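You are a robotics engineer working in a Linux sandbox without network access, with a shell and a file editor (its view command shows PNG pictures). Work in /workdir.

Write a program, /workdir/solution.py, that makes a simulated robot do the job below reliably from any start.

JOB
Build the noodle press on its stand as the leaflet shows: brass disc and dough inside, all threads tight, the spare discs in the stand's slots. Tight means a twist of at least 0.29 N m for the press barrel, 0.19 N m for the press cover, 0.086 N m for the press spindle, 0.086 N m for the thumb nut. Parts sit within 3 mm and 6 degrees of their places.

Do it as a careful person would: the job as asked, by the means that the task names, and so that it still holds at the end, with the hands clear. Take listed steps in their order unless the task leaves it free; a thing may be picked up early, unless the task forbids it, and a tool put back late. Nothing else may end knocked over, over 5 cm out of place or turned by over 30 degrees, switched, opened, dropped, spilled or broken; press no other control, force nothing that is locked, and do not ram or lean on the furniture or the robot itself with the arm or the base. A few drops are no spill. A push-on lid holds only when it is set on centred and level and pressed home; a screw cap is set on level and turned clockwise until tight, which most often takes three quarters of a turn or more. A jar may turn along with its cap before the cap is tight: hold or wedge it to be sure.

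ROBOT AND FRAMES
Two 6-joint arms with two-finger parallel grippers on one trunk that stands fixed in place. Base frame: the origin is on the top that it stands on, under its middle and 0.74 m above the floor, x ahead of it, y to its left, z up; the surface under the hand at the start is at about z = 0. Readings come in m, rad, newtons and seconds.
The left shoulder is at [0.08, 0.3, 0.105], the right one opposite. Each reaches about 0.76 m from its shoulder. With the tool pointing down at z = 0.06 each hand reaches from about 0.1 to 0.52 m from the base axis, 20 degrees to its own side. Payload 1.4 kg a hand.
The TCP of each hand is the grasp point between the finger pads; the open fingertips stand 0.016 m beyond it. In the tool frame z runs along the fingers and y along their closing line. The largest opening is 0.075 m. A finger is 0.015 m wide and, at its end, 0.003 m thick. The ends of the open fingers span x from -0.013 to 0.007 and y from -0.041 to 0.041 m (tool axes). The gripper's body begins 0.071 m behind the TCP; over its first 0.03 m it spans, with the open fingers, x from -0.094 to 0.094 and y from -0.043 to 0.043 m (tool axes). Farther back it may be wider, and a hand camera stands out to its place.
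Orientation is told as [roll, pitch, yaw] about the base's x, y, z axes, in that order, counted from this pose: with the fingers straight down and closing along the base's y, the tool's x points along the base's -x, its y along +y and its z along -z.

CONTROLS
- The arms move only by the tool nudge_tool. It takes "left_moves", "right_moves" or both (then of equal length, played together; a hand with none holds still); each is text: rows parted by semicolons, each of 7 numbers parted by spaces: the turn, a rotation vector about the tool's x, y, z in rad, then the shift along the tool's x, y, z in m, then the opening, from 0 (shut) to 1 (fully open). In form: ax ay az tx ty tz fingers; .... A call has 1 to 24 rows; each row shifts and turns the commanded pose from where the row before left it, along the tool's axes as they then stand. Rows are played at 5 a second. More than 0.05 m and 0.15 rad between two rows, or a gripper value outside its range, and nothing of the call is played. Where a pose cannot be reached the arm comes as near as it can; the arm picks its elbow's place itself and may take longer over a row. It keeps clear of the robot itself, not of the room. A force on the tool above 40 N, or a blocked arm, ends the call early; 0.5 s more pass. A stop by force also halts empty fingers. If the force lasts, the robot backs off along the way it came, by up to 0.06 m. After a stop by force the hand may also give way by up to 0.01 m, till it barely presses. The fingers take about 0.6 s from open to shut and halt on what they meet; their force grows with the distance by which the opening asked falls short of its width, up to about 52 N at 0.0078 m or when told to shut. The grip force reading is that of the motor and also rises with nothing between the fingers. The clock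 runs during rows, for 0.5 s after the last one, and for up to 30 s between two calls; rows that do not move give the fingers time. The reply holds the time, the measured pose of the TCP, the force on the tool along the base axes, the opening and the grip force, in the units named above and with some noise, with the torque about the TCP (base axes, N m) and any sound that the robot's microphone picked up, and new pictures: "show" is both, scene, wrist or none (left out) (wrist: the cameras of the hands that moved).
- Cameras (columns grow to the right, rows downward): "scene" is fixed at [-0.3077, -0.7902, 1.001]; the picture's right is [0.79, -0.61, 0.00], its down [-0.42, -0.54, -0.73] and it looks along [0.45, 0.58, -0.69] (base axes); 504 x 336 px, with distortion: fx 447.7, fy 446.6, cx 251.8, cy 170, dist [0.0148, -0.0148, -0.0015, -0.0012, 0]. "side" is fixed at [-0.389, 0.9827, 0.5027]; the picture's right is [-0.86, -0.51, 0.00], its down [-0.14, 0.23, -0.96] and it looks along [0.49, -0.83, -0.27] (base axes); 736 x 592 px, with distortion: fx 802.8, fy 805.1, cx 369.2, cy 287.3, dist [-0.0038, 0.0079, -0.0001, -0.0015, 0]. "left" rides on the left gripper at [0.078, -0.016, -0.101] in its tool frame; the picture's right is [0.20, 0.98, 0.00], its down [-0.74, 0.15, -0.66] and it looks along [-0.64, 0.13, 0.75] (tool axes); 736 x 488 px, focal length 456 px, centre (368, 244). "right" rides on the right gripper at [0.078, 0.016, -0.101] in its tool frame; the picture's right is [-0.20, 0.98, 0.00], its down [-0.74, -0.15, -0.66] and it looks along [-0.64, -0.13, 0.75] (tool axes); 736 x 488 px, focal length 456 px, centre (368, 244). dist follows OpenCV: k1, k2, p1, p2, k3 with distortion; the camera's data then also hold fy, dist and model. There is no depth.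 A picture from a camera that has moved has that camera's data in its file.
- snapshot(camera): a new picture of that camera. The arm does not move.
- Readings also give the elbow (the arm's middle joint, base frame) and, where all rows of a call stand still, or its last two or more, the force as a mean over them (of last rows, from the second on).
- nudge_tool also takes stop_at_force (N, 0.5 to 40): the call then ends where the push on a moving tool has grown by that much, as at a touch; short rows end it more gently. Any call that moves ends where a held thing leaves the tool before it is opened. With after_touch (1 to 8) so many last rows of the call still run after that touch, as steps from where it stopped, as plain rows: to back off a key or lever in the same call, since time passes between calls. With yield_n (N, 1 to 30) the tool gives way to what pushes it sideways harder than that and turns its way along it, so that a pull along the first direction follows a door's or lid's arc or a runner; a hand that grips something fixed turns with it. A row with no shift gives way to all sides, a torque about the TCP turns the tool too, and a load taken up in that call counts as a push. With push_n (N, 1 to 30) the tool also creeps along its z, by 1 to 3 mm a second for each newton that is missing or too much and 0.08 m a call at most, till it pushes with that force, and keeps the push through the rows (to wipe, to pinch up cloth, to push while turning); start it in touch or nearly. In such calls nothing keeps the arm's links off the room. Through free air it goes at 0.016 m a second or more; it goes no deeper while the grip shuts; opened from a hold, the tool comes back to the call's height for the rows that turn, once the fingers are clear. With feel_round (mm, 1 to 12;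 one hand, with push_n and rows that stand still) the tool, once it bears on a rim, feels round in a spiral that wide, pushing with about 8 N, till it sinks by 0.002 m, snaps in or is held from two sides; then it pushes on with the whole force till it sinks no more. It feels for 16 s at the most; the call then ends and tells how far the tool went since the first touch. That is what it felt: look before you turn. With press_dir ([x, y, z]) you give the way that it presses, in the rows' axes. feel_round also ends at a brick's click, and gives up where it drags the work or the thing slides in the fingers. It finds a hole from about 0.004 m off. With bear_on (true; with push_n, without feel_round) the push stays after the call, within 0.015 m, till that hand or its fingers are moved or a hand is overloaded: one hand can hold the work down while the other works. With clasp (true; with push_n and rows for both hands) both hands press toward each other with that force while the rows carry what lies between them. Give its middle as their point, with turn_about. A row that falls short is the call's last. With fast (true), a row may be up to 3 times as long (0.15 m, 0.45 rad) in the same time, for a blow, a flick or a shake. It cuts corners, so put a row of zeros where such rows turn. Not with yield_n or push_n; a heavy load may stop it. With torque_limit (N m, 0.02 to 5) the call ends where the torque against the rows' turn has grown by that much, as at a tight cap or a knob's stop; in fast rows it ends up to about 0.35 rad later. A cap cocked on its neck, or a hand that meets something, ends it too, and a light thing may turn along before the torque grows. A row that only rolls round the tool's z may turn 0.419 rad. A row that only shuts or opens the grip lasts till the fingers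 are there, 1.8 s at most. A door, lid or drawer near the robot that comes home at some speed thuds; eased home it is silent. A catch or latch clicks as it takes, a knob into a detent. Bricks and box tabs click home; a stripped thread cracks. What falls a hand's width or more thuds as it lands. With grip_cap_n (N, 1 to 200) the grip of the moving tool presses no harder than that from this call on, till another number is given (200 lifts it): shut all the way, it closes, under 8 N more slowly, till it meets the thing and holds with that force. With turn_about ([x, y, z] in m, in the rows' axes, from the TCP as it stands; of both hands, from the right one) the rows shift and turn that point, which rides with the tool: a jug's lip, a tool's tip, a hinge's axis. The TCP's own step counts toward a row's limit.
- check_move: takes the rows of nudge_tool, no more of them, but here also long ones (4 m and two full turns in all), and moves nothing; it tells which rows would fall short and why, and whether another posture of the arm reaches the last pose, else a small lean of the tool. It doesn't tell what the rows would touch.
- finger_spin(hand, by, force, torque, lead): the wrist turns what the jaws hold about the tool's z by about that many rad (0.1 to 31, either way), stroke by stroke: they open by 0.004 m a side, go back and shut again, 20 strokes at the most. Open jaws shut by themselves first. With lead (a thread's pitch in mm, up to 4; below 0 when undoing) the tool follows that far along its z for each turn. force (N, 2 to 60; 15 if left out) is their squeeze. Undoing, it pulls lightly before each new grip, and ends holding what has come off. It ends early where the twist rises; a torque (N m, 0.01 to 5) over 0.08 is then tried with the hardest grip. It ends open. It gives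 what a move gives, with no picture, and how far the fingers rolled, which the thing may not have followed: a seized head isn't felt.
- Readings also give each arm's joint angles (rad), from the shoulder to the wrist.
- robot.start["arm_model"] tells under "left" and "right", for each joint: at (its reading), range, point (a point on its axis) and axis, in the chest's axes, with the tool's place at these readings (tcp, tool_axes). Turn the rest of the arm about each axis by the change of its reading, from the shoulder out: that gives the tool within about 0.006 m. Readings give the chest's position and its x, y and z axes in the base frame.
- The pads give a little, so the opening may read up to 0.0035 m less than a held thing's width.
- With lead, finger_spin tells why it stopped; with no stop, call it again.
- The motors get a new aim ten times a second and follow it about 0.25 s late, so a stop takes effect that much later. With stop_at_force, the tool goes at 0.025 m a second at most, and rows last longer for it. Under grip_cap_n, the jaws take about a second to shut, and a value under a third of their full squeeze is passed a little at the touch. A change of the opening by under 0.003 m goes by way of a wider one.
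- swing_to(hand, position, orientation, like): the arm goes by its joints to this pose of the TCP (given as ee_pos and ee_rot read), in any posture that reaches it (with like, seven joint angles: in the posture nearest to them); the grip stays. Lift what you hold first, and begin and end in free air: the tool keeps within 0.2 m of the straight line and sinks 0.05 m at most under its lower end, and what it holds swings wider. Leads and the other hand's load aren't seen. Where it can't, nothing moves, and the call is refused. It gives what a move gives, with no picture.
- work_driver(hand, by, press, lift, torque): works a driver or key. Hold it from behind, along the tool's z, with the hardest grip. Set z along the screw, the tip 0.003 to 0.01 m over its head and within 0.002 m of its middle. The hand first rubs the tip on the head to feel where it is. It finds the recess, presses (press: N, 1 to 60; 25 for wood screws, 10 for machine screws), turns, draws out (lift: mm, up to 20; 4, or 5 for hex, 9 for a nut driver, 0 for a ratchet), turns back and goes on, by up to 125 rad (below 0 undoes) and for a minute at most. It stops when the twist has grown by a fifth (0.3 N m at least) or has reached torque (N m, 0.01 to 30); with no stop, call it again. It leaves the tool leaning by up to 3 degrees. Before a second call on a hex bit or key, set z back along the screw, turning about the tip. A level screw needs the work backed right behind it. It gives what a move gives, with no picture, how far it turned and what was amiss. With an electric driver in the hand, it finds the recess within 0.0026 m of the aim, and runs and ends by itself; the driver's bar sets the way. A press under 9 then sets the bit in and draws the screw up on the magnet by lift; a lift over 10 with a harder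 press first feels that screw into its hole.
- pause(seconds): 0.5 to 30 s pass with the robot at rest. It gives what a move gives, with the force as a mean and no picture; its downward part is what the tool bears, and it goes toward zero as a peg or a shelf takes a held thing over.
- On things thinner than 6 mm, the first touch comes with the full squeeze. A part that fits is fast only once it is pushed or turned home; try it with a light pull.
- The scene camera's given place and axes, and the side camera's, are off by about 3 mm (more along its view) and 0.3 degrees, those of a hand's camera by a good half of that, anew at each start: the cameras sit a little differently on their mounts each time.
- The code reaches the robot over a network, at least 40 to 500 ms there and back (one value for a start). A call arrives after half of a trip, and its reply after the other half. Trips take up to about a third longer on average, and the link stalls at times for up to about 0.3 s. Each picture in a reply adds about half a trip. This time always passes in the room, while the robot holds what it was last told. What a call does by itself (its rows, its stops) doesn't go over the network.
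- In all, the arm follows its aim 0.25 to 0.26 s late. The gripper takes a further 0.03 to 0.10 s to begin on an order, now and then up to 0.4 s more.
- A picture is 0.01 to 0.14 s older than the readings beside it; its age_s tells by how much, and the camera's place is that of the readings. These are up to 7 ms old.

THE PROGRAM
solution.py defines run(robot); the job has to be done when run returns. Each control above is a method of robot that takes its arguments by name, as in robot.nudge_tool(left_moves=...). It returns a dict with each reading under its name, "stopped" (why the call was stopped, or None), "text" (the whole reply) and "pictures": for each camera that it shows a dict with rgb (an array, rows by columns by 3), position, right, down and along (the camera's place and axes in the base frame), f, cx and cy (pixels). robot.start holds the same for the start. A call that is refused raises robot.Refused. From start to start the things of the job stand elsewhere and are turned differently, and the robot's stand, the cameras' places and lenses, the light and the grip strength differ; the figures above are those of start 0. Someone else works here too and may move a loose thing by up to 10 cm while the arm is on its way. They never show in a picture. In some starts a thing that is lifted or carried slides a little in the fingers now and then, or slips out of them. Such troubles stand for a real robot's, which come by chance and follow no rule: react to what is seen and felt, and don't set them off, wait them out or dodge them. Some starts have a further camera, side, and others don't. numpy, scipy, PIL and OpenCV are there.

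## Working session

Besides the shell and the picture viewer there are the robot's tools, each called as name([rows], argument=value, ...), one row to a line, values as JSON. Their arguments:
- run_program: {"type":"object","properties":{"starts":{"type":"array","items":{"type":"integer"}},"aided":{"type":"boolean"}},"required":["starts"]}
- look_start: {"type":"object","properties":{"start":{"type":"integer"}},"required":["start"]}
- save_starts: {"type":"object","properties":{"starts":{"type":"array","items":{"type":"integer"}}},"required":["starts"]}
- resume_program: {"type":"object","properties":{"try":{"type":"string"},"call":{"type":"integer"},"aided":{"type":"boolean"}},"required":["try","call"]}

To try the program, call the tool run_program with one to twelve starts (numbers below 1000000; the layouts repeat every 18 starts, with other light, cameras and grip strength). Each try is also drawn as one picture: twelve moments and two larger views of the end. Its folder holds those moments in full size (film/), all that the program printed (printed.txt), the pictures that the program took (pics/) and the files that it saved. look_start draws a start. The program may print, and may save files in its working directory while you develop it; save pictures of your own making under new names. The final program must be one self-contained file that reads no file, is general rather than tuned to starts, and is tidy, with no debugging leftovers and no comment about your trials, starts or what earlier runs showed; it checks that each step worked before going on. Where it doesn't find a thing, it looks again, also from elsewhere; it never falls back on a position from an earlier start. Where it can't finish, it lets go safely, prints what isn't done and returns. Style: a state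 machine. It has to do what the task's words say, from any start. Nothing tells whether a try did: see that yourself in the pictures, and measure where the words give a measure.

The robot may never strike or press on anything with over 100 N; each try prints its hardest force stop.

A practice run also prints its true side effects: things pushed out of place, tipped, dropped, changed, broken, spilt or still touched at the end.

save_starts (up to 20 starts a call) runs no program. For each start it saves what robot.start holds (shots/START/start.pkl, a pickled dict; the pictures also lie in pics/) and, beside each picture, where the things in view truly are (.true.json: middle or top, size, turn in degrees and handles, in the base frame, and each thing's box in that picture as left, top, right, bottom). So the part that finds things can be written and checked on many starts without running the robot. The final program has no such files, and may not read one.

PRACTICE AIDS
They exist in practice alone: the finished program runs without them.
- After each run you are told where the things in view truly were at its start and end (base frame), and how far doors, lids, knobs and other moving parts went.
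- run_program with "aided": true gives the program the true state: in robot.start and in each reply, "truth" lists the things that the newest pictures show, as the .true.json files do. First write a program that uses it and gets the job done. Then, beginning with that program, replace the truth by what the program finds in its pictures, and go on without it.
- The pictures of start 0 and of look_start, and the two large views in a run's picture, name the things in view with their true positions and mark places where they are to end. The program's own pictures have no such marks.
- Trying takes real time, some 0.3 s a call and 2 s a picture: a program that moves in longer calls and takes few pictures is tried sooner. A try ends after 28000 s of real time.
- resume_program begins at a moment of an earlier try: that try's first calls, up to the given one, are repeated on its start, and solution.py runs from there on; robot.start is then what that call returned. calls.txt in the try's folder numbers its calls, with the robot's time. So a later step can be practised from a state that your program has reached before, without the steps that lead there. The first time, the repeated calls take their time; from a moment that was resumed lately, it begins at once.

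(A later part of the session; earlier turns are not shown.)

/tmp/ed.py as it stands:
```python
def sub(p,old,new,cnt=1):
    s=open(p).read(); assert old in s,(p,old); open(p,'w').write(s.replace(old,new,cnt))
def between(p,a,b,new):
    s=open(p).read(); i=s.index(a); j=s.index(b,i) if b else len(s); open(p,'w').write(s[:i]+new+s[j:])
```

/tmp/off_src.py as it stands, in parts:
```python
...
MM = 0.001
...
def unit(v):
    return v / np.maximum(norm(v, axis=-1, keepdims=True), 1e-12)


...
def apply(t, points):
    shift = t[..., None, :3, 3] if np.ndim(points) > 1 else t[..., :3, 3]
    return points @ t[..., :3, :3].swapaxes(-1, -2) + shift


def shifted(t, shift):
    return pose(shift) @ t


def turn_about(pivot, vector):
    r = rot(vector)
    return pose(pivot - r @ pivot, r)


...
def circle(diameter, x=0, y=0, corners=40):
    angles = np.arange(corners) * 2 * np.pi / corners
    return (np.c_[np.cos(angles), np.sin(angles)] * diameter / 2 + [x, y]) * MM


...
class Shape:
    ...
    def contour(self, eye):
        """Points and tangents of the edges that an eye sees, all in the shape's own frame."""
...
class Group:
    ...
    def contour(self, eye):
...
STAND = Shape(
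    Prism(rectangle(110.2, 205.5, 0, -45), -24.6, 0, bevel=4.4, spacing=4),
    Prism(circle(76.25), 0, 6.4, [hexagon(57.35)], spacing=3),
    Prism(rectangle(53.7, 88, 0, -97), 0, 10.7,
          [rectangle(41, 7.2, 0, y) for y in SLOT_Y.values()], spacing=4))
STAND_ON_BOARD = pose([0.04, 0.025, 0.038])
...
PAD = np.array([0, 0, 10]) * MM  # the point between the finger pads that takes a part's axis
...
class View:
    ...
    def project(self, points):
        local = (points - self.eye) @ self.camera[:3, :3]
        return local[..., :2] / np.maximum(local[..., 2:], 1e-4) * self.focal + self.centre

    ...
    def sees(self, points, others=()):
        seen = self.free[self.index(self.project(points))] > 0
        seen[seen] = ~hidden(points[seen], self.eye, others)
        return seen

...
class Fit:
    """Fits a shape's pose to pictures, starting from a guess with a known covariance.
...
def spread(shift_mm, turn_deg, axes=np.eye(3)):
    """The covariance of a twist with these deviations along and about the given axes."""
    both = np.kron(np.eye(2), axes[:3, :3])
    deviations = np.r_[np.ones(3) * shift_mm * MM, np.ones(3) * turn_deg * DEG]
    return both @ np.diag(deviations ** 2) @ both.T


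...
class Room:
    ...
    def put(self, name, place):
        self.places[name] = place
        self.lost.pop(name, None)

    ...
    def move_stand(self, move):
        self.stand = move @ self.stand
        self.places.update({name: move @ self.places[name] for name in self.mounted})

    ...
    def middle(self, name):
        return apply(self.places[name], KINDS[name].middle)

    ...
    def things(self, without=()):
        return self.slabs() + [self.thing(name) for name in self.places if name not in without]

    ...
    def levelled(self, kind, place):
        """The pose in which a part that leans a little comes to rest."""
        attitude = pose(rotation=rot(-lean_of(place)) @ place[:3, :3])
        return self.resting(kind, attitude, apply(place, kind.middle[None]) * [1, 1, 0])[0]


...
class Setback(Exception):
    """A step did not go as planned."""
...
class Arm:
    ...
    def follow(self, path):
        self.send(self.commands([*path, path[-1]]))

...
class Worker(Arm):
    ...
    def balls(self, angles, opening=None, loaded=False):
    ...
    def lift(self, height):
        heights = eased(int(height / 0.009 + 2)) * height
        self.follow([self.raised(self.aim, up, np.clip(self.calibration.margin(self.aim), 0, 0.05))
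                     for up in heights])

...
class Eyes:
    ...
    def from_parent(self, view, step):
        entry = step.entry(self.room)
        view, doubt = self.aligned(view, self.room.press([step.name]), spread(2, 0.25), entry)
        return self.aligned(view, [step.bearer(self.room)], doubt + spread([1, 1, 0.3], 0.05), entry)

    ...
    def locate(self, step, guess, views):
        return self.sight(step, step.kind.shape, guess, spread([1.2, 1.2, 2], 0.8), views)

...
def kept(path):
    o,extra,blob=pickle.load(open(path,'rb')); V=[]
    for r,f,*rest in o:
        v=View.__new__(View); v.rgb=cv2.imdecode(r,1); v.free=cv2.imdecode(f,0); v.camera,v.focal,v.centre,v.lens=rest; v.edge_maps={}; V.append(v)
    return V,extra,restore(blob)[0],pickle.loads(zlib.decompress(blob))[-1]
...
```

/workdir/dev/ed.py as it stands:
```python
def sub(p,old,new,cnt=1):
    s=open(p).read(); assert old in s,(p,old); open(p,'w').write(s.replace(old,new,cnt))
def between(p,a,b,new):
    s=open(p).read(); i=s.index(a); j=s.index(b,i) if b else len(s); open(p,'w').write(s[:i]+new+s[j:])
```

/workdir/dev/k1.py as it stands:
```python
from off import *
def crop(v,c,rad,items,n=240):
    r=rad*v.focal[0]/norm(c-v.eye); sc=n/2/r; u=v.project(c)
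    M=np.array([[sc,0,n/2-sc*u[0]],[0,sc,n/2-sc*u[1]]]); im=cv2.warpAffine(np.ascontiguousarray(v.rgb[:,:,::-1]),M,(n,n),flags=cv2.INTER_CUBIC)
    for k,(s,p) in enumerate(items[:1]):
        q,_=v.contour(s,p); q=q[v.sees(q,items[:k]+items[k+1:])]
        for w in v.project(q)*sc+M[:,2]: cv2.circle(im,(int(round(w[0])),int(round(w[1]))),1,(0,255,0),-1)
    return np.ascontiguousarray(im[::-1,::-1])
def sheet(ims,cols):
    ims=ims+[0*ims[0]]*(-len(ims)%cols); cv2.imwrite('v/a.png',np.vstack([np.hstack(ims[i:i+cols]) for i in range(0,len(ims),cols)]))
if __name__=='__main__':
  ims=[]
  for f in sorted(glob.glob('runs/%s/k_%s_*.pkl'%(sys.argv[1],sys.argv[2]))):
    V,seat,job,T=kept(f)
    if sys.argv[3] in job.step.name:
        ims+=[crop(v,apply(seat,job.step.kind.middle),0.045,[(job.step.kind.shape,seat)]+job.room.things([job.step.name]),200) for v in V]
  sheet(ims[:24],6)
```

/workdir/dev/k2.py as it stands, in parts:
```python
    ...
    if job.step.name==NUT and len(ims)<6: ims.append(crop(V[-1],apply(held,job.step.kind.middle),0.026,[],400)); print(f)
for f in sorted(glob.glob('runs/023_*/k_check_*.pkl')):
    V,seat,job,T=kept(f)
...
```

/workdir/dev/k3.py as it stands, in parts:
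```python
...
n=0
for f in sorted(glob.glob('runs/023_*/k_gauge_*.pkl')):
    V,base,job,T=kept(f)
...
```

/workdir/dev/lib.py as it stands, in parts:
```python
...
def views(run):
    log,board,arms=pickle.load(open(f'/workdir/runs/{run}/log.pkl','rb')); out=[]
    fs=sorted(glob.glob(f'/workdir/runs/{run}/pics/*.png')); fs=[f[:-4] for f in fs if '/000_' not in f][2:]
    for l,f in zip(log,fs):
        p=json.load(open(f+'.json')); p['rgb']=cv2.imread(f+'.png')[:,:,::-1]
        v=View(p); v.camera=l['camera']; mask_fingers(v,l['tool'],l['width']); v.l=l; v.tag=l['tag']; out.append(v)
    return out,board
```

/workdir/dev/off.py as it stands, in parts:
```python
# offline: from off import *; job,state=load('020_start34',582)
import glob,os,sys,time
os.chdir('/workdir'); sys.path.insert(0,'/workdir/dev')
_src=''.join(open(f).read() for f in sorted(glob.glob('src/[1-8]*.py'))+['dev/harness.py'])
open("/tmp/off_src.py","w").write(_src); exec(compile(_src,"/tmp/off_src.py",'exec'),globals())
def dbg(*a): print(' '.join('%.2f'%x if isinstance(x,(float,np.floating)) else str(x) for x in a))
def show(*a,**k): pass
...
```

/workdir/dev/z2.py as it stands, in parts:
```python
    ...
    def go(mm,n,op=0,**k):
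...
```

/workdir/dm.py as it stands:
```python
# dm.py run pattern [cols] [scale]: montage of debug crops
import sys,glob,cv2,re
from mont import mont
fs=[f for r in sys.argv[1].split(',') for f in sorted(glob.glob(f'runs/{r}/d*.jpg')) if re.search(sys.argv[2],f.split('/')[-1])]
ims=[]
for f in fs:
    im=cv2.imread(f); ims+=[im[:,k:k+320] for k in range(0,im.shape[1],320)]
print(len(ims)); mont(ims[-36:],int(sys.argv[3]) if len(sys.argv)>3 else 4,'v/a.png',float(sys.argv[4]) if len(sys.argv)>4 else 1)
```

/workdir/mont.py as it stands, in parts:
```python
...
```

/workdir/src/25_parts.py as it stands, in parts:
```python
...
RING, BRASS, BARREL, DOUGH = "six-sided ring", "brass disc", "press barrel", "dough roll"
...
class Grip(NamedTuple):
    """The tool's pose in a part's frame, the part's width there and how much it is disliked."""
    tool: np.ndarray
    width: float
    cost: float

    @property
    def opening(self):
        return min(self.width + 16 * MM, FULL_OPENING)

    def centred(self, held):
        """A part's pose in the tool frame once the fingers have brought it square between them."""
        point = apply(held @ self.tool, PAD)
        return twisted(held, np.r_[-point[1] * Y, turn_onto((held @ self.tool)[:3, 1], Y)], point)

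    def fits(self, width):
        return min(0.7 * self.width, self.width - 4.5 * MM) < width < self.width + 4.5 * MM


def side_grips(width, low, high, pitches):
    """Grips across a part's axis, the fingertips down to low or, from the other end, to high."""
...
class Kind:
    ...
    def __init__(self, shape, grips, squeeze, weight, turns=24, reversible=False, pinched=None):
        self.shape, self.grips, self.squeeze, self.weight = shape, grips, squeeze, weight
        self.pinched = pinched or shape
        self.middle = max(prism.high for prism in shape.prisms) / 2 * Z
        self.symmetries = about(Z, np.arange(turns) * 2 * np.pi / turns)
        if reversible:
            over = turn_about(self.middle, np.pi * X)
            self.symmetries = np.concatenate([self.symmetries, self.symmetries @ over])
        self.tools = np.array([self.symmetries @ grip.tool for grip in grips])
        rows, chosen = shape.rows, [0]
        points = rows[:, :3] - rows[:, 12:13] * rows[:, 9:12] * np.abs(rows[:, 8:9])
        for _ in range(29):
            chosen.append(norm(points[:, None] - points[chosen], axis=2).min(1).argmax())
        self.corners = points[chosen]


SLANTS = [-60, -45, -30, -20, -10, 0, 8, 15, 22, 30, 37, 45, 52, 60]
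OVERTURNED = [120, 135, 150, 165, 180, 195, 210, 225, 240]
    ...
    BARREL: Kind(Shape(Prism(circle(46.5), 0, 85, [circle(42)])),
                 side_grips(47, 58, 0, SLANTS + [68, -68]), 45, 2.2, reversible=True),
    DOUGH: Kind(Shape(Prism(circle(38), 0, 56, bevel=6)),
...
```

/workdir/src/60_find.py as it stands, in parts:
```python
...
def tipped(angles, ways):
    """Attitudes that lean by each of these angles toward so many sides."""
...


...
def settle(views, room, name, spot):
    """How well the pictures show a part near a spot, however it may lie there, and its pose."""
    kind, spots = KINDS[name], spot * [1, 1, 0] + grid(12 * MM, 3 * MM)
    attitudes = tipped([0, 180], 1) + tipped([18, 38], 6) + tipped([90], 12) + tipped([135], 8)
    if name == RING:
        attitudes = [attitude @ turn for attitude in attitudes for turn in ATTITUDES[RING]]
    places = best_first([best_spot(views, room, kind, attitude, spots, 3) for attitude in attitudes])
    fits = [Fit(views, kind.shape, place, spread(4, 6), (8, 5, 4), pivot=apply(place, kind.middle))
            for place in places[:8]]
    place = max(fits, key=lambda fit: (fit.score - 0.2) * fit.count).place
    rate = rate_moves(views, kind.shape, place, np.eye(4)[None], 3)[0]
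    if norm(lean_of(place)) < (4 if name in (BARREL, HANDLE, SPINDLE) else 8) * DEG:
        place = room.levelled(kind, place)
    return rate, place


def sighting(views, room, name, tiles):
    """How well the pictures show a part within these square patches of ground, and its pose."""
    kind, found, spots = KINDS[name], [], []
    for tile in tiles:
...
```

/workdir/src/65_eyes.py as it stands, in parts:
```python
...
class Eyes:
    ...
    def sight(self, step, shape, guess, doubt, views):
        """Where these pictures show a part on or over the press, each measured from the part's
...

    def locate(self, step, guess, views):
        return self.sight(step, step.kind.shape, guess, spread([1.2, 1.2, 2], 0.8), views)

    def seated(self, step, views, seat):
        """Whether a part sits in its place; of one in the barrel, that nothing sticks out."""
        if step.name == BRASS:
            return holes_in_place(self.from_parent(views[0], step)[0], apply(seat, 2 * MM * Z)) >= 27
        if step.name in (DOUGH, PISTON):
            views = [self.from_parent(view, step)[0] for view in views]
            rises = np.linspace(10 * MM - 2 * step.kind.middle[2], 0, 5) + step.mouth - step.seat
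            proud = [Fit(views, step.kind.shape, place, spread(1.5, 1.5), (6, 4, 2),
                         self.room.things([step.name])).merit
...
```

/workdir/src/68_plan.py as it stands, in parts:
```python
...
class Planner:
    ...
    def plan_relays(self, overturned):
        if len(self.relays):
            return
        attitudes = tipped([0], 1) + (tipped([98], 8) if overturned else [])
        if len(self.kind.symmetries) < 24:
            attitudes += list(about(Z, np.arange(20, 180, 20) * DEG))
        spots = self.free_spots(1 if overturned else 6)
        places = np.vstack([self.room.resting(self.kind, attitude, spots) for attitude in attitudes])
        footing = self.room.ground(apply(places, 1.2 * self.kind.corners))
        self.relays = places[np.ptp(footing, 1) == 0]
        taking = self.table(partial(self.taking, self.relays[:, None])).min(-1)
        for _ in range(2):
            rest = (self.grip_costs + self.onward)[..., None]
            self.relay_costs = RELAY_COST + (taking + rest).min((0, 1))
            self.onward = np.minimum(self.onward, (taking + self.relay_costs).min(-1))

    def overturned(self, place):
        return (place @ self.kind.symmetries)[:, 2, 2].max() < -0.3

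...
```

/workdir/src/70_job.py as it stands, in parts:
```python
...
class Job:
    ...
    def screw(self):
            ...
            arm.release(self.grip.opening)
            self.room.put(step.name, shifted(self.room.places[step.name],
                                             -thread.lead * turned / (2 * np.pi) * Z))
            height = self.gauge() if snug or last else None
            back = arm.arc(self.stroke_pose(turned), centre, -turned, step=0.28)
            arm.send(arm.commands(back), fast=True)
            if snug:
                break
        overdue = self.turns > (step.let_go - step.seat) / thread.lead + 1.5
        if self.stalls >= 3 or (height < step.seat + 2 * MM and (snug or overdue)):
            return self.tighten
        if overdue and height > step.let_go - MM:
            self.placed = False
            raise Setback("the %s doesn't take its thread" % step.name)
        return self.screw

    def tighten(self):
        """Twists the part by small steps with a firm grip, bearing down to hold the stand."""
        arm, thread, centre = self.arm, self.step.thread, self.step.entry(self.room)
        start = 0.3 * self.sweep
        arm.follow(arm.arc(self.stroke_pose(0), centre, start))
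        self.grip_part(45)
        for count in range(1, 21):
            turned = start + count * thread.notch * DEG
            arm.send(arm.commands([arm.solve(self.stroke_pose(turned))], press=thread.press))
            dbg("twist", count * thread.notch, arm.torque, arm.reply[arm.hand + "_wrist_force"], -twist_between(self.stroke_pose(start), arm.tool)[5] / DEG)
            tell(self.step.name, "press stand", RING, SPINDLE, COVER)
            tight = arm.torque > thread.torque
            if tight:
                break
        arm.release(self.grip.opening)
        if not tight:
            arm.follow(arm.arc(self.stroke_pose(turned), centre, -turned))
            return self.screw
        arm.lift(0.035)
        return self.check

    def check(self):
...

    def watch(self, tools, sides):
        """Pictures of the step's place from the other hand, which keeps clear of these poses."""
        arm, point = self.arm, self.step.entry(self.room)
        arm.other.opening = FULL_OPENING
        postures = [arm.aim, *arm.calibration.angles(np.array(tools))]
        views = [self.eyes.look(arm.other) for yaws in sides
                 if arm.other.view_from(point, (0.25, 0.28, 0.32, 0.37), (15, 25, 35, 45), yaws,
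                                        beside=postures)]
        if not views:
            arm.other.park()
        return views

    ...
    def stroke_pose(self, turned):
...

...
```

```bash
cd /workdir/dev; export OMP_NUM_THREADS=1 OPENBLAS_NUM_THREADS=1; python3 - <<'EOF'
from ed import *
p='../src/25_parts.py'
sub(p,'''        if reversible:
            over = turn_about(self.middle, np.pi * X)
            self.symmetries = np.concatenate([self.symmetries, self.symmetries @ over])
''','''        self.over = turn_about(self.middle, np.pi * X)
        if reversible:
            self.symmetries = np.concatenate([self.symmetries, self.symmetries @ self.over])
''')
sub(p,'''side_grips(47, 58, 0, SLANTS + [68, -68]), 45, 2.2, reversible=True),''','''side_grips(47, 58, 27, SLANTS + [68, -68, 112, 248] + OVERTURNED), 45, 2.2),''')
p='../src/60_find.py'
sub(p,'''        place = room.levelled(kind, place)
    return rate, place
''','''        place = room.levelled(kind, place)
    # The barrel's ends look alike. The upper or else the outer one counts as its top, until the
    # other one fails to take the ring's thread.
    if name == BARREL and place[:3, 2] @ (2 * Z + unit(spot - room.stand[:3, 3])) < 0:
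        place = place @ kind.over
    return rate, place
''')
p='../src/68_plan.py'
sub(p,'''        attitudes = tipped([0], 1) + (tipped([98], 8) if overturned else [])
''','''        lying = 90 + np.arctan2(1.25 * MM, self.kind.middle[2]) / DEG
        attitudes = tipped([0], 1) + (tipped([lying], 8) if overturned else [])
''')
sub(p,'''[:, 2, 2].max() < -0.3''','''[:, 2, 2].max() < 0.5''')
p='../src/70_job.py'
sub(p,'''        overdue = self.turns > (step.let_go - step.seat) / thread.lead + 1.5
        if self.stalls >= 3 or (height < step.seat + 2 * MM and (snug or overdue)):
            return self.tighten
        if overdue and height > step.let_go - MM:
            self.placed = False
            raise Setback("the %s doesn't take its thread" % step.name)
        return self.screw
''','''        if self.stalls >= 3 or self.overdue or (snug and height < step.seat + 2 * MM):
            return self.tighten
        return self.screw
''')
sub(p,'''        if not tight:
            arm.follow(arm.arc(self.stroke_pose(turned), centre, -turned))
            return self.screw
        arm.lift(0.035)
        return self.check
''','''        if not tight and not self.overdue:
            arm.follow(arm.arc(self.stroke_pose(turned), centre, -turned))
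            return self.screw
        arm.lift(0.035)
        return self.check if tight else self.start_over

    def start_over(self):
        """A part turns on without getting tight, so it is set on anew; the barrel the other way up."""
        self.placed = False
        if self.step.name == BARREL:
            self.room.put(BARREL, self.room.places[BARREL] @ self.step.kind.over)
        raise Setback("the %s doesn't take its thread" % self.step.name)
''')
sub(p,'''    def watch(self, tools, sides):''','''    @property
    def overdue(self):
        return self.turns > (self.step.let_go - self.step.seat) / self.step.thread.lead + 1.5

    def watch(self, tools, sides):''')
EOF
cat k6.py; cd ..; for s in 45 38 51 53; do echo $s; grep -E "gauge|seated|stroke [0-9].*T |== (tighten|check|start)" runs/024_start$s/log.txt | awk '{if($3=="stroke") printf "s%s%s ",$4,($5=="True"?"!":""); else if($3=="gauge") printf "G%s(%s) ",$4,$5; else if($3=="seated") {$1="";$2="";printf "%s\n",$0} else printf "%s ",$4}' | cut -c1-700; done
```

```text
from k1 import *
import off,re
def ev(f):
    V,base,job,T=kept(f); run=f.split('/')[1]; n=int(f.split('_')[-1][:-4]); st=job.step; room=job.room; G=[]; t0=time.time()
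    off.dbg=lambda *a:G.append(a); off.tell=lambda *a:0
    room.move_stand(room.board@STAND_ON_BOARD@inv(room.stand)); base=st.base(room)
    h=T[st.name]['centre'][2]-st.kind.middle[2]-base[2,3]; room.put(st.name,shifted(base,h*Z))
    pl,m=job.eyes.locate(st,shifted(base,(h+(n%3-1)*2*MM)*Z),V)
    k=n%2; fake=np.array([3*MM,-4*MM,0,0,0,3*DEG])*k
    room.move_stand(twisted(np.eye(4),fake,room.stand[:3,3])); job.eyes.track_stand(V); s=[g for g in G if g[0]=='stand'][0]
    print(st.name.split()[-1],run[-2:],n,'dh %.1f m %.2f'%(((pl-base)[2,3]-h)/MM,m),'fake',k,'%.2f %.2f %d'%s[1:4],'%.1f %.1f %.1f'%tuple((s[4]+fake/U)[[0,1,5]]),'yaw',T['press stand']['yaw']+90,'%.1fs'%(time.time()-t0),flush=True)
for f in sorted(glob.glob('runs/%s/k_gauge_*.pkl'%sys.argv[2]))[int(sys.argv[1])::2]: ev(f)
45
check   seated 0.50 [-0.12 0.78 -0.33 -0.11 0.11 0.03]
check start_thread G9.24(0.51) s0.44 s0.89 s1.33 G6.11(0.44) s1.78 s2.22 s2.28! G3.85(0.44) tighten check   seated 0.44 [ 1.14 -0.94 -3.2 1.06 2.3 0.17]
G1.88(0.41) s2.28! G3.37(0.49) tighten check   seated 0.42 [ 1.08 -0.84 -3.28 1.05 2.24 0.11]
G2.04(0.43) s2.28! G3.36(0.49) tighten check   seated 0.43 [ 1.16 -0.83 -3.66 1.03 2.11 0.12]
G1.69(0.44) s2.28! G3.49(0.49) tighten check   seated 0.44 [ 1.06 -0.89 -3.42 0.96 2.18 0.04]
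38
check   seated 0.59 [ 0.51 0.48 -0.37 -0.07 -0.07 -0.16]
check start_thread G7.87(0.52) s0.39 s0.78 s1.17 G13.13(0.39) s1.56 s1.94 s2.28! G2.70(0.51) tighten check   seated 0.48 [ 0.37 -0.06 -1.89 0.54 0.66 0.05]
51
check   seated 0.57 [-0.55 0.79 -0.39 -0.18 0.53 -0.01]
check start_thread G7.12(0.49) s0.39 s0.78 s1.17 G5.46(0.50) s1.56 s1.94 s2.28! G3.50(0.53) tighten check   seated 0.52 [ 0.74 -0.67 -2.76 1.14 1.16 -0.28]
53
check   seated 0.51 [-0.26 1.1 -0.29 0.2 -0.03 -0.11]
check start_thread G10.03(0.56) s0.36 s0.72 s1.08 G6.33(0.47) s1.44 s1.81 s2.17 G4.41(0.47) s2.27! G4.39(0.53) tighten check   seated 0.53 [ 0.3 -0.15 -0.95 0.53 0.02 0.13]
check check start_thread G77.52(0.49) s0.36 s0.72 s1.08 G75.28(0.47) s1.44 s1.81 s2.17 G73.07(0.48) s2.20! G72.95(0.47) tighten check   seated 0.44 [ 0.2 -0.87 -0.11 0.3 -0.13 -0.09]
start_thread G20.05(0.44) s0.31 s0.61 s0.92 G16.51(0.37) s1.22 s1.53 s1.83 G12.98(0.37) s2.14 s2.44 s2.75 G9.08(0.38) s3.06 s3.36 s3.67 G5.34(0.39) s3.78! G4.61(0.49) tighten s3.78! G4.59(0.41) tighten s3.78! G4.78(0.41) tighten s3.78! G4.09(0.40) tighten check   seated 0.38 [ 0.05 -0.38 -1.16 0.26 0.06 -0.43]
check   seated 0.53 [ 0.3 -0.02 0.25 -0.4 0.33 -0.36]
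start_thread G98.74(0.47) s0.31 s0.61 s0.92 G98.53(0.52) s1.22 s1.53 s1.83 G97.69(0.53) s2.14 s2.44 s2.75 G96.55(0.50) s3.06 s3.36 s3.67 G95.65(0.54) s3.97 s4.28 s4.58 G94.78(0.53) s4.89 s5.19 s5.50 G93.95(0.53) s5.81 s5.86! G93.55(0.53) tighten s5.86! G93.73(0.50) tighten check   seated 0.53 [ 0.07 0.28 0.44 -0.18 -0.33 -0.08]
check   seated 0.44 [ 7.74 -0.91 -5.53 -0.27 0.07 -0.83]
check   seated 0.42 [ 5.16 -0.52 -4.59 0.15 0.34 -1.17]
```

```bash
cd /workdir; export OMP_NUM_THREADS=1 OPENBLAS_NUM_THREADS=1; n=$(grep "seated" runs/024_start45/log.txt | sed -n 2p | awk '{print $1}'); awk -v n=$n '$1>=n-2 && $1<=n' runs/024_start45/log.txt | cut -c1-160; cat > dev/k7.py <<'EOF'
from k1 import *
import off
ims=[]
def sh(tag,views,items,size=None):
    v=views[0]; im=np.ascontiguousarray(v.rgb[:,:,::-1])
    for k,(s,p) in enumerate(items+[(STAND,job.room.stand)]):
        q,_=v.contour(s,p); q=q[v.sees(q,items[:k]+items[k+1:])]
        for w in v.project(q): cv2.circle(im,(int(round(w[0])),int(round(w[1]))),1,[(0,255,0),(255,0,255),(0,0,255)][k],-1)
    ims.append(im[::-1,::-1])
off.show=sh
for a in sys.argv[1:]:
    V,seat,job,T=kept(a); job.eyes.locate(job.step,seat if 'check' in a else job.room.places[job.step.name],V)
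sheet(ims,2)
EOF
cd dev; m=$(grep "gauge 13.13" ../runs/024_start38/log.txt | awk '{print $1}'); python3 k7.py runs/024_start45/k_check_$n.pkl runs/024_start38/k_gauge_$m.pkl
```

```text
 272   411 == check press barrel real 479
 273   411 cal right 0.49 537 [ 0.    0.28 -0.25 -0.03 -0.13 -0.08]
 274   411 cal left 0.45 1217 [ 0.26  0.02 -1.79  0.1   0.09 -0.05]
 274   411   aligned 0.52 225 [-0.01  0.43 -0.56 -0.   -0.48 -0.31]
 274   411   aligned 0.45 104 [-0.2  -0.12  0.07 -0.03  0.04 -0.09]
 274   411   sight 0.51 239 [-0.92 -1.3  -1.71 -0.76  1.87  0.06]
 274   411   aligned 0.46 625 [ 0.1  -0.2   1.84 -0.1  -0.47 -0.08]
 274   411   aligned 0.45 134 [-0.52  0.53  0.16  0.   -0.    0.  ]
 274   411   sight 0.45 234 [-1.07  1.23 -2.25  3.28  3.43  0.25]
 274   411 sighted [-0.13 -0.36 -3.17  1.06  2.3   0.17] +- [0.31 0.31 0.48 0.5  0.5  0.87]
 274   411 seated 0.44 [ 1.14 -0.94 -3.2   1.06  2.3   0.17]
 274   411 SETBACK the press barrel doesn't sit in its place
 274   411 == recover press barrel real 481
  aligned 0.51 225 [ 0.02  0.49 -0.68 -0.02 -0.51 -0.35]
  aligned 0.44 104 [-0.23 -0.11  0.08 -0.03  0.04 -0.08]
  sight 0.50 239 [-0.9  -1.3  -1.65 -0.72  1.9   0.05]
  aligned 0.44 625 [ 0.1  -0.2   1.82 -0.11 -0.37 -0.08]
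  aligned 0.41 134 [-0.51  0.56  0.18  0.01 -0.    0.  ]
  sight 0.45 234 [-1.14  1.29 -2.21  3.31  3.3   0.25]
sighted [-0.12 -0.35 -3.17  1.09  2.26  0.15] +- [0.31 0.31 0.48 0.5  0.5  0.87]
  aligned 0.55 346 [-0.28  1.41 -1.22 -0.13  0.09 -0.06]
  aligned 0.42 62 [ 0.17 -0.2   0.18  0.    0.02  0.01]
  sight 0.56 239 [-1.76  1.49  1.94  0.1   0.21 -0.14]
  aligned 0.55 606 [ 0.58 -0.81  0.43 -0.18  0.03 -0.24]
  aligned 0.48 130 [-0.9   0.57  0.12  0.02 -0.02 -0.  ]
  sight 0.28 246 [-1.45  0.97  7.97 -2.69 -2.51  0.01]
sighted [-5.43  4.16  7.64 -0.69 -0.42 -0.31] +- [1.04 0.82 1.07 0.49 0.52 0.88]
```

View /workdir/v/a.png

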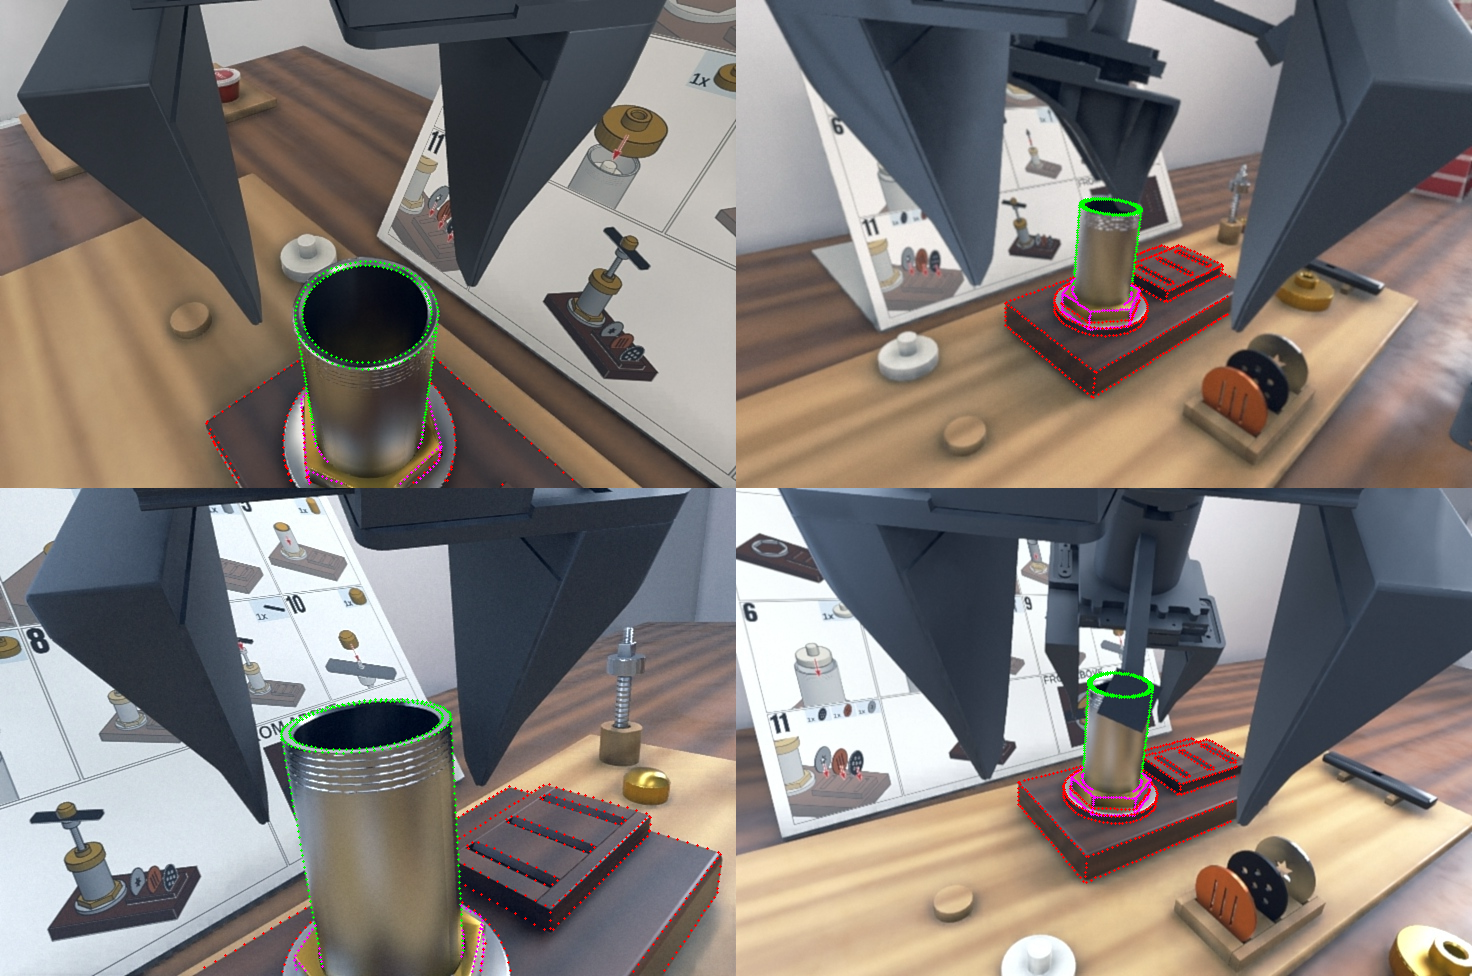

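```bash
cd /workdir/dev; export OMP_NUM_THREADS=1 OPENBLAS_NUM_THREADS=1; cat ../src/35_fingers.py; cat > k8.py <<'EOF'
from k1 import *
import off,re
off.dbg=lambda *a:0; off.tell=lambda *a:0
def height(eyes,step,guess,views,lat):
    room=eyes.room; others=room.things([step.name]); mid=apply(guess,step.kind.middle)
    V=[eyes.from_parent(v,step)[0] for v in views]
    V[1]=copy(V[1]); V[1].free=V[1].free.copy(); c,r=job.arm.balls(job.arm.angles,job.arm.width)
    for p,q in zip(c[:42],r):
        if norm(p-V[1].eye)<norm(apply(job.arm.tool,PAD)-V[1].eye): cv2.circle(V[1].free,tuple(V[1].project(p).astype(int)),int((q+0.003)*456/norm(p-V[1].eye)),0,-1)
    fits=[Fit(V,step.kind.shape,guess,spread([lat,lat,3],0.03),(4,2),others,mid,shifted(guess,k*MM*Z)) for k in(-4,-2,0,2,4)]
    f=max(fits,key=lambda f:f.merit); return f.place,f.merit
R={}
fs=sorted(glob.glob('runs/024_*/k_gauge_*.pkl')+glob.glob('runs/024_*/k_check_*.pkl')+glob.glob('runs/023_*/k_check_*.pkl')+sorted(glob.glob('runs/023_*/k_gauge_*.pkl'))[::3])
for f in fs[int(sys.argv[1])::2]:
    V,base,job,T=kept(f); n=int(f.split('_')[-1][:-4]); st=job.step; room=job.room
    if not st.thread or f[5:16] in('024_start41','024_start42','024_start44','024_start48') and n%4: continue
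    room.move_stand(room.board@STAND_ON_BOARD@inv(room.stand)); base=st.base(room)
    h=T[st.name]['centre'][2]-st.kind.middle[2]-base[2,3]; room.put(st.name,shifted(base,h*Z))
    if abs(h-st.seat)>0.03: continue
    g=shifted(base,(h+(n%3-1)*2*MM)*Z); o=[]
    for pl,m in [job.eyes.locate(st,g,V)]+[height(job.eyes,st,g,V,l) for l in(0.03,0.3)]: o+=[((pl-base)[2,3]-h)/MM,m]
    R.setdefault(st.name,[]).append(o)
for k,o in R.items():
    o=np.array(o); print(k,len(o)); [print('  ',w,np.percentile(o,w,axis=0)) for w in(0,10,50,90,100)]
EOF
time (python3 k8.py 0 > o1 & python3 k8.py 1 > o2; wait); cat o1 o2
```

```text
# The outline of the finger nearer to the hand's camera and of the farther one, shut, in the tool
# frame: tip, knee and bulge of the back, then tip, corner and root of the pad.
FINGER_OUTLINES = MM * np.array([
    [[7.04, 2.23, 14.04], [7.62, 6.79, -13.49], [8.01, 24.1, -55.55],
     [4.13, -0.04, 16.37], [-10.25, -0.11, 13.91], [-39.06, 1.07, -25.82]],
    [[5.73, 3.15, 14.09], [6.44, 6.98, -11.67], [8.58, 22.58, -56.13],
     [3.99, 0.0, 15.84], [-7.51, 0.2, 15.85], [-40.52, 0.58, -27.14]]])
FINGER_PIECES = [MM * np.array(corners) for corners in (
    [[7, 0, 16], [7, 2.5, 16], [-8, 0, 16], [7.5, 7, -13], [7.5, 0, -13], [-30, 0, -13]],
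    [[7.5, 7, -13], [7.5, 0, -13], [-30, 0, -13], [8.5, 24, -56], [8.5, 24, -64], [8.5, 1, -64],
     [-60, 1, -55], [-20, 24, -66]])]


def finger_points(points, way, opening):
    return (points + [0, opening / 2, 0]) * [1, way, 1]


def finger_wires(hand, opening):
    lines = []
    for outline, way in zip(FINGER_OUTLINES, (-SIDE[hand], SIDE[hand])):
        corners = finger_points(outline, way, opening)
        lines += [(corners[i], corners[i + 1]) for i in (0, 1, 3, 4)]
    return Wires(lines)


def mask_fingers(view, tool, opening):
    covered = np.zeros_like(view.free)
    for way in (1, -1):
        for piece in FINGER_PIECES:
            pixels = view.project(apply(tool, finger_points(piece, way, opening)))
            cv2.fillConvexPoly(covered, cv2.convexHull(np.round(pixels).astype(np.int32)), 1)
    rail = view.project(apply(tool, [[0.007, -0.04, -0.06], [0.007, 0.04, -0.06]]))
    covered[int(rail[:, 1].min()):] = 1
    view.free[cv2.dilate(covered, np.ones((7, 7), np.uint8)) > 0] = 0


thumb nut 14
   0 [-0.34  0.46 -0.23  0.32 -0.34  0.33]
   10 [-0.08  0.46 -0.09  0.35 -0.04  0.36]
   50 [0.42 0.49 0.25 0.44 0.22 0.48]
   90 [0.59 0.52 0.56 0.52 0.48 0.52]
   100 [0.65 0.61 0.64 0.53 0.55 0.59]
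press barrel 33
   0 [-4.01  0.38 -1.48  0.29 -1.52  0.36]
   10 [-2.17  0.42 -1.09  0.32 -1.04  0.38]
   50 [-1.25  0.49 -0.01  0.38  0.26  0.44]
   90 [-0.12  0.54  1.38  0.44  1.62  0.48]
   100 [0.69 0.57 1.7  0.52 1.74 0.51]
press spindle 17
   0 [-2.15  0.36 -2.6   0.26 -2.59  0.26]
   10 [-1.93  0.38 -2.35  0.27 -2.35  0.3 ]
   50 [-1.15  0.4  -1.64  0.31 -1.6   0.34]
   90 [-0.76  0.48 -0.79  0.38 -0.94  0.44]
   100 [-0.37  0.49 -0.58  0.44 -0.66  0.46]
press cover 11
   0 [-0.29  0.4  -0.33  0.28 -0.33  0.35]
   10 [-0.08  0.4  -0.17  0.37 -0.33  0.38]
   50 [0.1  0.47 0.22 0.45 0.19 0.46]
   90 [0.29 0.53 0.36 0.5  0.3  0.52]
   100 [0.44 0.54 0.37 0.51 0.43 0.52]
press cover 10
   0 [-0.65  0.4  -0.87  0.38 -0.89  0.38]
   10 [-0.06  0.41 -0.33  0.39 -0.26  0.39]
   50 [0.19 0.44 0.19 0.41 0.15 0.42]
   90 [0.44 0.47 0.45 0.44 0.39 0.47]
   100 [0.47 0.51 0.65 0.45 0.56 0.48]
press barrel 32
   0 [-2.73  0.39 -1.46  0.27 -1.27  0.35]
   10 [-2.44  0.41 -1.2   0.3  -0.92  0.38]
   50 [-1.37  0.51  0.18  0.37  0.31  0.44]
   90 [-0.06  0.56  1.12  0.47  1.33  0.5 ]
   100 [5.86 0.59 1.25 0.51 1.37 0.53]
press spindle 17
   0 [-1.95  0.32 -2.84  0.22 -3.47  0.25]
   10 [-1.85  0.35 -2.38  0.25 -2.57  0.28]
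   50 [-1.45  0.4  -1.68  0.3  -1.69  0.35]
   90 [-0.65  0.47 -1.07  0.36 -1.25  0.43]
   100 [ 0.02  0.49 -0.77  0.38 -0.87  0.44]
thumb nut 11
   0 [-0.41  0.45 -0.49  0.32 -0.43  0.35]
   10 [-0.15  0.45 -0.22  0.36 -0.21  0.38]
   50 [0.56 0.49 0.48 0.43 0.49 0.45]
   90 [0.82 0.52 0.83 0.47 0.8  0.5 ]
   100 [0.91 0.55 1.42 0.54 1.38 0.57]
real	2m14.672s
user	4m10.407s
sys	0m0.625s
```

```bash
cd /workdir/dev; export OMP_NUM_THREADS=1 OPENBLAS_NUM_THREADS=1; python3 - <<'EOF'
from ed import *
p='../src/65_eyes.py'
sub(p,'''    def locate(self, step, guess, views):
        return self.sight(step, step.kind.shape, guess, spread([1.2, 1.2, 2], 0.8), views)
''','''    def locate(self, step, guess, views):
        """The same for a part that has been let go. A thread keeps it on its parent's axis."""
        if not step.thread:
            return self.sight(step, step.kind.shape, guess, spread([1.2, 1.2, 2], 0.8), views)
        views = [self.from_parent(view, step)[0] for view in views]
        fits = [Fit(views, step.kind.shape, guess, spread([0.3, 0.3, 3], 0.03), (4, 2),
                    self.room.things([step.name]), start=shifted(guess, rise * MM * Z))
                for rise in range(-6, 7, 2)]
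        fit = max(fits, key=lambda fit: fit.merit)
        return fit.place, fit.merit
''')
sub('k8.py','for l in(0.03,0.3)','for l in()')
EOF
time (python3 k8.py 0 > o1 & python3 k8.py 1 > o2; wait); cat o1 o2; cd ..; n=$(grep "== pick steel" runs/024_start53/log.txt | head -1 | awk '{print $1}'); awk -v n=$n '$1>=n' runs/024_start53/log.txt | grep -v "creep\| cal \|aligned\| way " | cut -c1-150 | head -70
```

```text
thumb nut 14
   0 [-0.34  0.33]
   10 [-0.04  0.36]
   50 [0.23 0.47]
   90 [0.49 0.52]
   100 [0.55 0.59]
press barrel 33
   0 [-1.52  0.35]
   10 [-1.04  0.36]
   50 [0.24 0.43]
   90 [1.64 0.47]
   100 [1.74 0.51]
press spindle 17
   0 [-2.59  0.24]
   10 [-2.19  0.27]
   50 [-1.58  0.33]
   90 [-0.96  0.41]
   100 [-0.67  0.46]
press cover 11
   0 [-0.33  0.35]
   10 [-0.33  0.38]
   50 [0.19 0.46]
   90 [0.3  0.52]
   100 [0.43 0.52]
press cover 10
   0 [-0.87  0.36]
   10 [-0.25  0.38]
   50 [0.15 0.41]
   90 [0.38 0.47]
   100 [0.55 0.48]
press barrel 32
   0 [-1.27  0.35]
   10 [-0.92  0.37]
   50 [0.31 0.43]
   90 [1.32 0.49]
   100 [1.35 0.53]
press spindle 17
   0 [-4.57  0.21]
   10 [-3.2   0.25]
   50 [-1.69  0.33]
   90 [-1.25  0.41]
   100 [-0.87  0.43]
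thumb nut 11
   0 [-0.43  0.3 ]
   10 [-0.21  0.4 ]
   50 [0.48 0.46]
   90 [0.79 0.5 ]
   100 [1.37 0.53]
1066  1852   sight 0.61 135 [-0.87  0.17  0.24 -0.51 -1.31 -0.27]
1066  1852   sight 0.61 137 [ 1.54 -2.    0.09  0.41  1.07 -0.05]
1066  1852 sighted [ 0.06  0.28  0.44 -0.18 -0.33 -0.08] +- [0.55 0.81 0.32 0.6  0.58 0.9 ]
1066  1852 seated 0.53 [ 0.07  0.28  0.44 -0.18 -0.33 -0.08]
1066  1852 == choose_step thumb nut real 2322
1066  1852 == find steel disc real 2322
1066  1852 == pick steel disc real 2322
1066  1852 grasp right grip 0 pitch 15.00 total 1.56 take 0.27 min 0.27 1.29 relays 0
1072  1862 refit steel disc 0.70 92 [ 0.33  0.81 -0.09  0.01  0.   -0.07]
1074  1866 refit steel disc 0.67 90 [ 0.52 -0.56  0.17  0.05 -0.    0.04]
1080  1874 width 1.50 17.40
1081  1876   !! MOVED steel disc [0.251, -0.13, 0.035] [0.25, -0.129, 0.067] 179.00 90
1082  1876 in hand 0.68 50 [ 0.02 -0.05 -0.06 -0.15  0.   -0.05] gain 0.00 width 1.50
1082  1876 == carry steel disc real 2354
1084  1881 == aim steel disc real 2360
1085  1881 in hand 0.78 50 [-0.06 -0.04 -0.01  0.    0.    0.01] gain -0.11 width 1.50
1093  1900 stand 0.44 0.45 522 [-0.33 -0.16  0.   -0.   -0.    1.03] was [41.02 25.8 ]
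1093  1900   TRUTH s stand [ 380 -119   12   49] yaw -90 tilt 0
1094  1900 in hand 0.70 50 [ 0.01  0.01 -0.03 -0.06  0.   -0.03] gain 0.00 width 1.50
1094  1900   sight 0.41 75 [-0.35 -0.6  -1.33 -0.07  0.    0.  ]
1094  1900   sight 0.14 120 [ 0.47  6.57 -7.38 -0.2  -0.01 -0.19]
1094  1900   sight 0.68 50 [-0.03 -0.31 -2.2  -0.21  0.   -0.82]
1094  1900 sighted [-1.45  2.48 -2.54 -0.55  0.03 -0.16] +- [0.45 0.27 0.28 0.37 0.39 0.37]
1094  1900 == insert steel disc real 2396
1099  1909   TRUTH el disc [ 380 -144   44  106] yaw -1 tilt 90
1107  1918   lowered -8.05 [ 1.23  1.12 -1.08  0.25 -0.52  0.02]
1107  1918   TRUTH el disc [ 382 -142   31   93] yaw 0 tilt 91
1110  1922 == check steel disc real 2427
1112  1922   sight 0.68 91 [ 0.3   0.06  0.16  0.06 -0.02 -1.2 ]
1112  1922   sight 0.36 66 [ -0.66   0.6  -10.64   0.1    0.13   0.82]
1112  1922 sighted [ 7.77 -0.86 -5.53 -0.27  0.07 -0.83] +- [1.78 0.37 0.54 0.58 0.9  0.53]
1112  1922 seated 0.44 [ 7.74 -0.91 -5.53 -0.27  0.07 -0.83]
1112  1922 SETBACK the steel disc doesn't sit in its place
1112  1922 == recover steel disc real 2430
1115  1929 == take_back steel disc real 2435
1117  1929   sight 0.52 91 [ 0.18  2.16 -2.95 -0.21  0.01 -0.77]
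1117  1929   sight 0.43 39 [-0.24  1.23 -0.54  0.78  0.    2.49]
1117  1929 sighted [ 3.34  1.46 -2.96  0.52 -0.02  0.71] +- [1.35 0.37 0.6  0.66 0.9  0.56]
1117  1929   sight 0.51 92 [-0.2   2.18 -9.76 -0.09  0.08 -0.76]
1117  1929   sight 0.41 44 [-0.62  1.53 -4.08 -0.29  0.01  1.69]
1117  1929 sighted [ 7.07  0.91 -9.59  0.08  0.07  0.36] +- [1.37 0.38 0.6  0.64 0.9  0.55]
1117  1929   sight 0.31 120 [ -0.33   1.92 -10.44  -0.84   0.09  -1.24]
1117  1929   sight 0.41 45 [-1.04  2.36 -9.02 -0.21  0.05 -0.36]
1117  1929 sighted [  0.53   1.83 -10.18  -0.5    0.07  -0.63] +- [1.45 0.39 0.63 0.62 0.9  0.56]
1117  1929   sight 0.27 120 [ 0.56  2.29 -4.99  1.27  0.   -1.61]
1117  1929   sight 0.14 68 [-0.16  2.12 -1.88  0.28 -0.03 -0.33]
1117  1929 sighted [ 3.22  1.79 -4.78  0.71  0.02 -0.83] +- [1.53 0.39 0.59 0.59 0.9  0.54]
1117  1929 == find steel disc real 2441
1117  1929 == pick steel disc real 2441
1117  1929 grasp right grip 0 pitch 45.03 total 1.80 take 0.51 min 0.51 1.29 relays 0
1118  1929   guard left hand would fall short: row 5, 6, 7, 8, 9, 10, 11, 12, 13, 14, 15, 16, 17, 18, 19, 20, 21, 22, 23, 24 (row 5: the arm would mee
1119  1929   guard left hand would fall short: row 6, 7, 8, 9, 10, 11, 12, 13, 14, 15, 16, 17, 18, 19, 20 (row 6: the arm would meet the robot's body;
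1126  1952 refit steel disc 0.57 109 [-0.81  0.63 -0.26 -0.83  0.02 -0.42]
1128  1954 refit steel disc 0.60 102 [ 0.92 -1.28  0.68 -0.14  0.   -0.08]
1134  1963 width 1.50 15.80
1135  1965   !! MOVED steel disc [0.381, -0.142, 0.061] [0.378, -0.143, 0.09] -1.00 90
1136  1965 in hand 0.68 51 [ 0.5  -0.35  0.1  -0.18  0.01 -0.09] gain 0.00 width 1.50
1136  1965 == carry steel disc real 2484
1138  1968 == aim steel disc real 2491
1139  1968 in hand 0.72 51 [-0.02 -0.04 -0.05 -0.05 -0.   -0.02] gain 0.00 width 1.50
1147  1987 stand 0.42 0.44 521 [-0.21 -0.27  0.    0.    0.    1.06] was [41.02 25.8 ]
1147  1987   TRUTH s stand [ 380 -119   12   49] yaw -90 tilt 0
1148  1987 in hand 0.68 51 [ 0.01  0.02 -0.03 -0.06  0.   -0.01] gain 0.00 width 1.50
1148  1987   sight 0.42 80 [-2.72 -1.42 -1.02 -0.07 -0.02 -0.02]
1148  1987   sight 0.11 113 [-0.32  6.97 -8.03 -0.1  -0.02 -0.06]
1148  1987   sight 0.66 52 [-0.29  0.19 -2.16 -0.13  0.02 -0.62]
1148  1987 sighted [-4.33  3.03 -1.72 -0.72  0.02 -0.08] +- [0.45 0.28 0.28 0.37 0.39 0.37]
1148  1987 == insert steel disc real 2521
1153  1996   TRUTH el disc [ 381 -144   42  106] yaw -1 tilt 90
1161  2005   lowered -8.06 [ 1.24  1.38 -1.53 -0.   -0.6   0.24]
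real	0m44.987s
user	1m24.739s
sys	0m0.350s
```

```bash
cd /workdir/dev; cat k5.py; ls ../runs/02[2-4]*/k_aim* | wc -l; cd ..; awk '$1>=1161' runs/024_start53/log.txt | grep -E "TRUTH el|SETBACK|lowered|rubbed|sighted|in hand|!!" | cut -c1-150 | sed -n '1,12p;20,36p'; n=$(grep "== insert cross" runs/024_start53/log.txt | head -1 | awk '{print $1}'); awk -v n=$n '$1>=n && $1<n+45' runs/024_start53/log.txt | grep -E "TRUTH|SETBACK|lowered|rubbed|sight" | cut -c1-150 | head -14; python3 dm.py 024_start53 'd(1094|1112|1148).*sight' 4 1
```

```text
from k1 import *
def full(v,things):
    im=np.ascontiguousarray(v.rgb[:,:,::-1]); q,_=v.contour(Group(things),np.eye(4)); q=q[v.sees(q)]
    for w in v.project(q): cv2.circle(im,(int(round(w[0])),int(round(w[1]))),1,(0,255,0),-1)
    return np.ascontiguousarray(im[::-1,::-1])
if __name__=='__main__':
  ims=[]
  for f in sys.argv[1:]:
    V,base,job,T=kept('runs/'+f+'.pkl'); ims+=[full(v,job.room.things()) for v in V]
  sheet(ims,2)
144
1161  2005   lowered -8.06 [ 1.24  1.38 -1.53 -0.   -0.6   0.24]
1161  2005   TRUTH el disc [ 382 -142   30   94] yaw -1 tilt 90
1166  2010 sighted [ 5.25 -0.55 -4.59  0.15  0.34 -1.17] +- [1.8  0.37 0.57 0.59 0.9  0.54]
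1166  2010 SETBACK the steel disc doesn't sit in its place
1171  2017 sighted [ 6.77  1.31 -2.88  0.1  -0.08  0.15] +- [1.42 0.4  0.61 0.67 0.9  0.56]
1171  2017 sighted [ 6.26  1.36 -9.54  0.11  0.09 -0.04] +- [1.42 0.4  0.61 0.67 0.9  0.56]
1171  2017 sighted [-0.07  2.73  1.48  0.11 -0.06 -0.04] +- [1.73 0.43 0.64 0.68 0.91 0.56]
1171  2017 sighted [ 0.18  2.21 -1.28 -1.46  0.09 -1.42] +- [1.62 0.42 0.65 0.63 0.9  0.57]
1190  2054   !! MOVED steel disc [0.38, -0.142, 0.061] [0.37, -0.147, 0.081] -4.00 88
1191  2054 in hand 0.60 55 [ 5.77 -0.47 -6.33 -0.19  2.39 -0.28] gain 0.28 width 1.50
1194  2057 in hand 0.74 55 [ 0.01 -0.02 -0.05 -0.08  0.    0.02] gain -0.00 width 1.50
1203  2076 in hand 0.77 55 [ 0.05 -0.01 -0.04 -0.06  0.    0.02] gain -0.00 width 1.50
1214  2101   TRUTH el disc [ 383 -135   39  105] yaw -1 tilt 90
1214  2101   lowered 1.74 [ 4.15  2.63  9.5   0.84 -1.62 -0.15]
1215  2107   rubbed 2 [ 3.62  0.72  9.08  0.77 -1.2  -0.48] [0.8, 2.1, 3.9]
1215  2107   TRUTH el disc [ 382 -136   39  105] yaw -2 tilt 90
1215  2107   lowered 1.67 [ 3.62  0.72  9.08  0.77 -1.2  -0.48]
1216  2113   rubbed 3 [ 4.43  2.26  9.37  0.61 -1.6  -0.25] [2.5, 2.7, 1.8]
1216  2113   TRUTH el disc [ 383 -135   39  105] yaw -2 tilt 90
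1216  2113   lowered 1.60 [ 4.43  2.26  9.37  0.61 -1.6  -0.25]
1217  2118   rubbed 4 [ 5.92  2.51  9.21  0.83 -1.82 -0.53] [3.3, 3.0, 2.0]
1217  2118   TRUTH el disc [ 385 -135   39  105] yaw -2 tilt 91
1217  2118   lowered 1.54 [ 5.92  2.51  9.21  0.83 -1.82 -0.53]
1218  2124   rubbed 5 [ 4.88  2.12  9.28  0.9  -1.59 -0.28] [1.0, 1.1, 0.5]
1218  2124   TRUTH el disc [ 383 -135   39  105] yaw -1 tilt 91
1218  2124   lowered 1.47 [ 4.88  2.12  9.28  0.9  -1.59 -0.28]
1219  2130   rubbed 6 [ 6.06  2.67  9.13  1.13 -1.58 -0.45] [2.0, 2.0, 2.4]
1219  2130   TRUTH el disc [ 384 -134   39  105] yaw -1 tilt 91
1219  2130   lowered 1.40 [ 6.06  2.67  9.13  1.13 -1.58 -0.45]
 819  1356   sight 0.64 220 [-1.42 -0.17  0.98 -0.17  0.39 -0.1 ]
 819  1356   sight 0.57 210 [ 0.13 -0.61  0.71 -0.16  0.18 -0.04]
 819  1356   sight 0.62 94 [-1.77  2.69  1.37 -0.19  0.19  0.2 ]
 819  1356 sighted [ 0.76  0.17  0.52 -0.11  0.15  0.03] +- [0.34 0.28 0.21 0.35 0.36 0.38]
 824  1365   TRUTH  handle [379 -74 224 235] yaw 128 tilt 1 spindle [380 -74 122 225] yaw -53 tilt 0
 836  1378   lowered -8.99 [ 1.15 -0.17 -1.07 -0.88 -0.84  0.11]
 836  1378   TRUTH  handle [381 -75 203 216] yaw 128 tilt 1 spindle [380 -74 122 225] yaw -53 tilt 0
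 841  1383   sight 0.59 160 [-0.51  1.03  0.64 -0.14  0.03 -0.17]
 841  1383   sight 0.59 203 [-0.43 -0.74  0.46 -0.78  0.59 -1.02]
 841  1383 sighted [ 0.39  0.09  0.25 -0.4   0.33 -0.36] +- [0.34 0.37 0.25 0.55 0.59 0.59]
8
```

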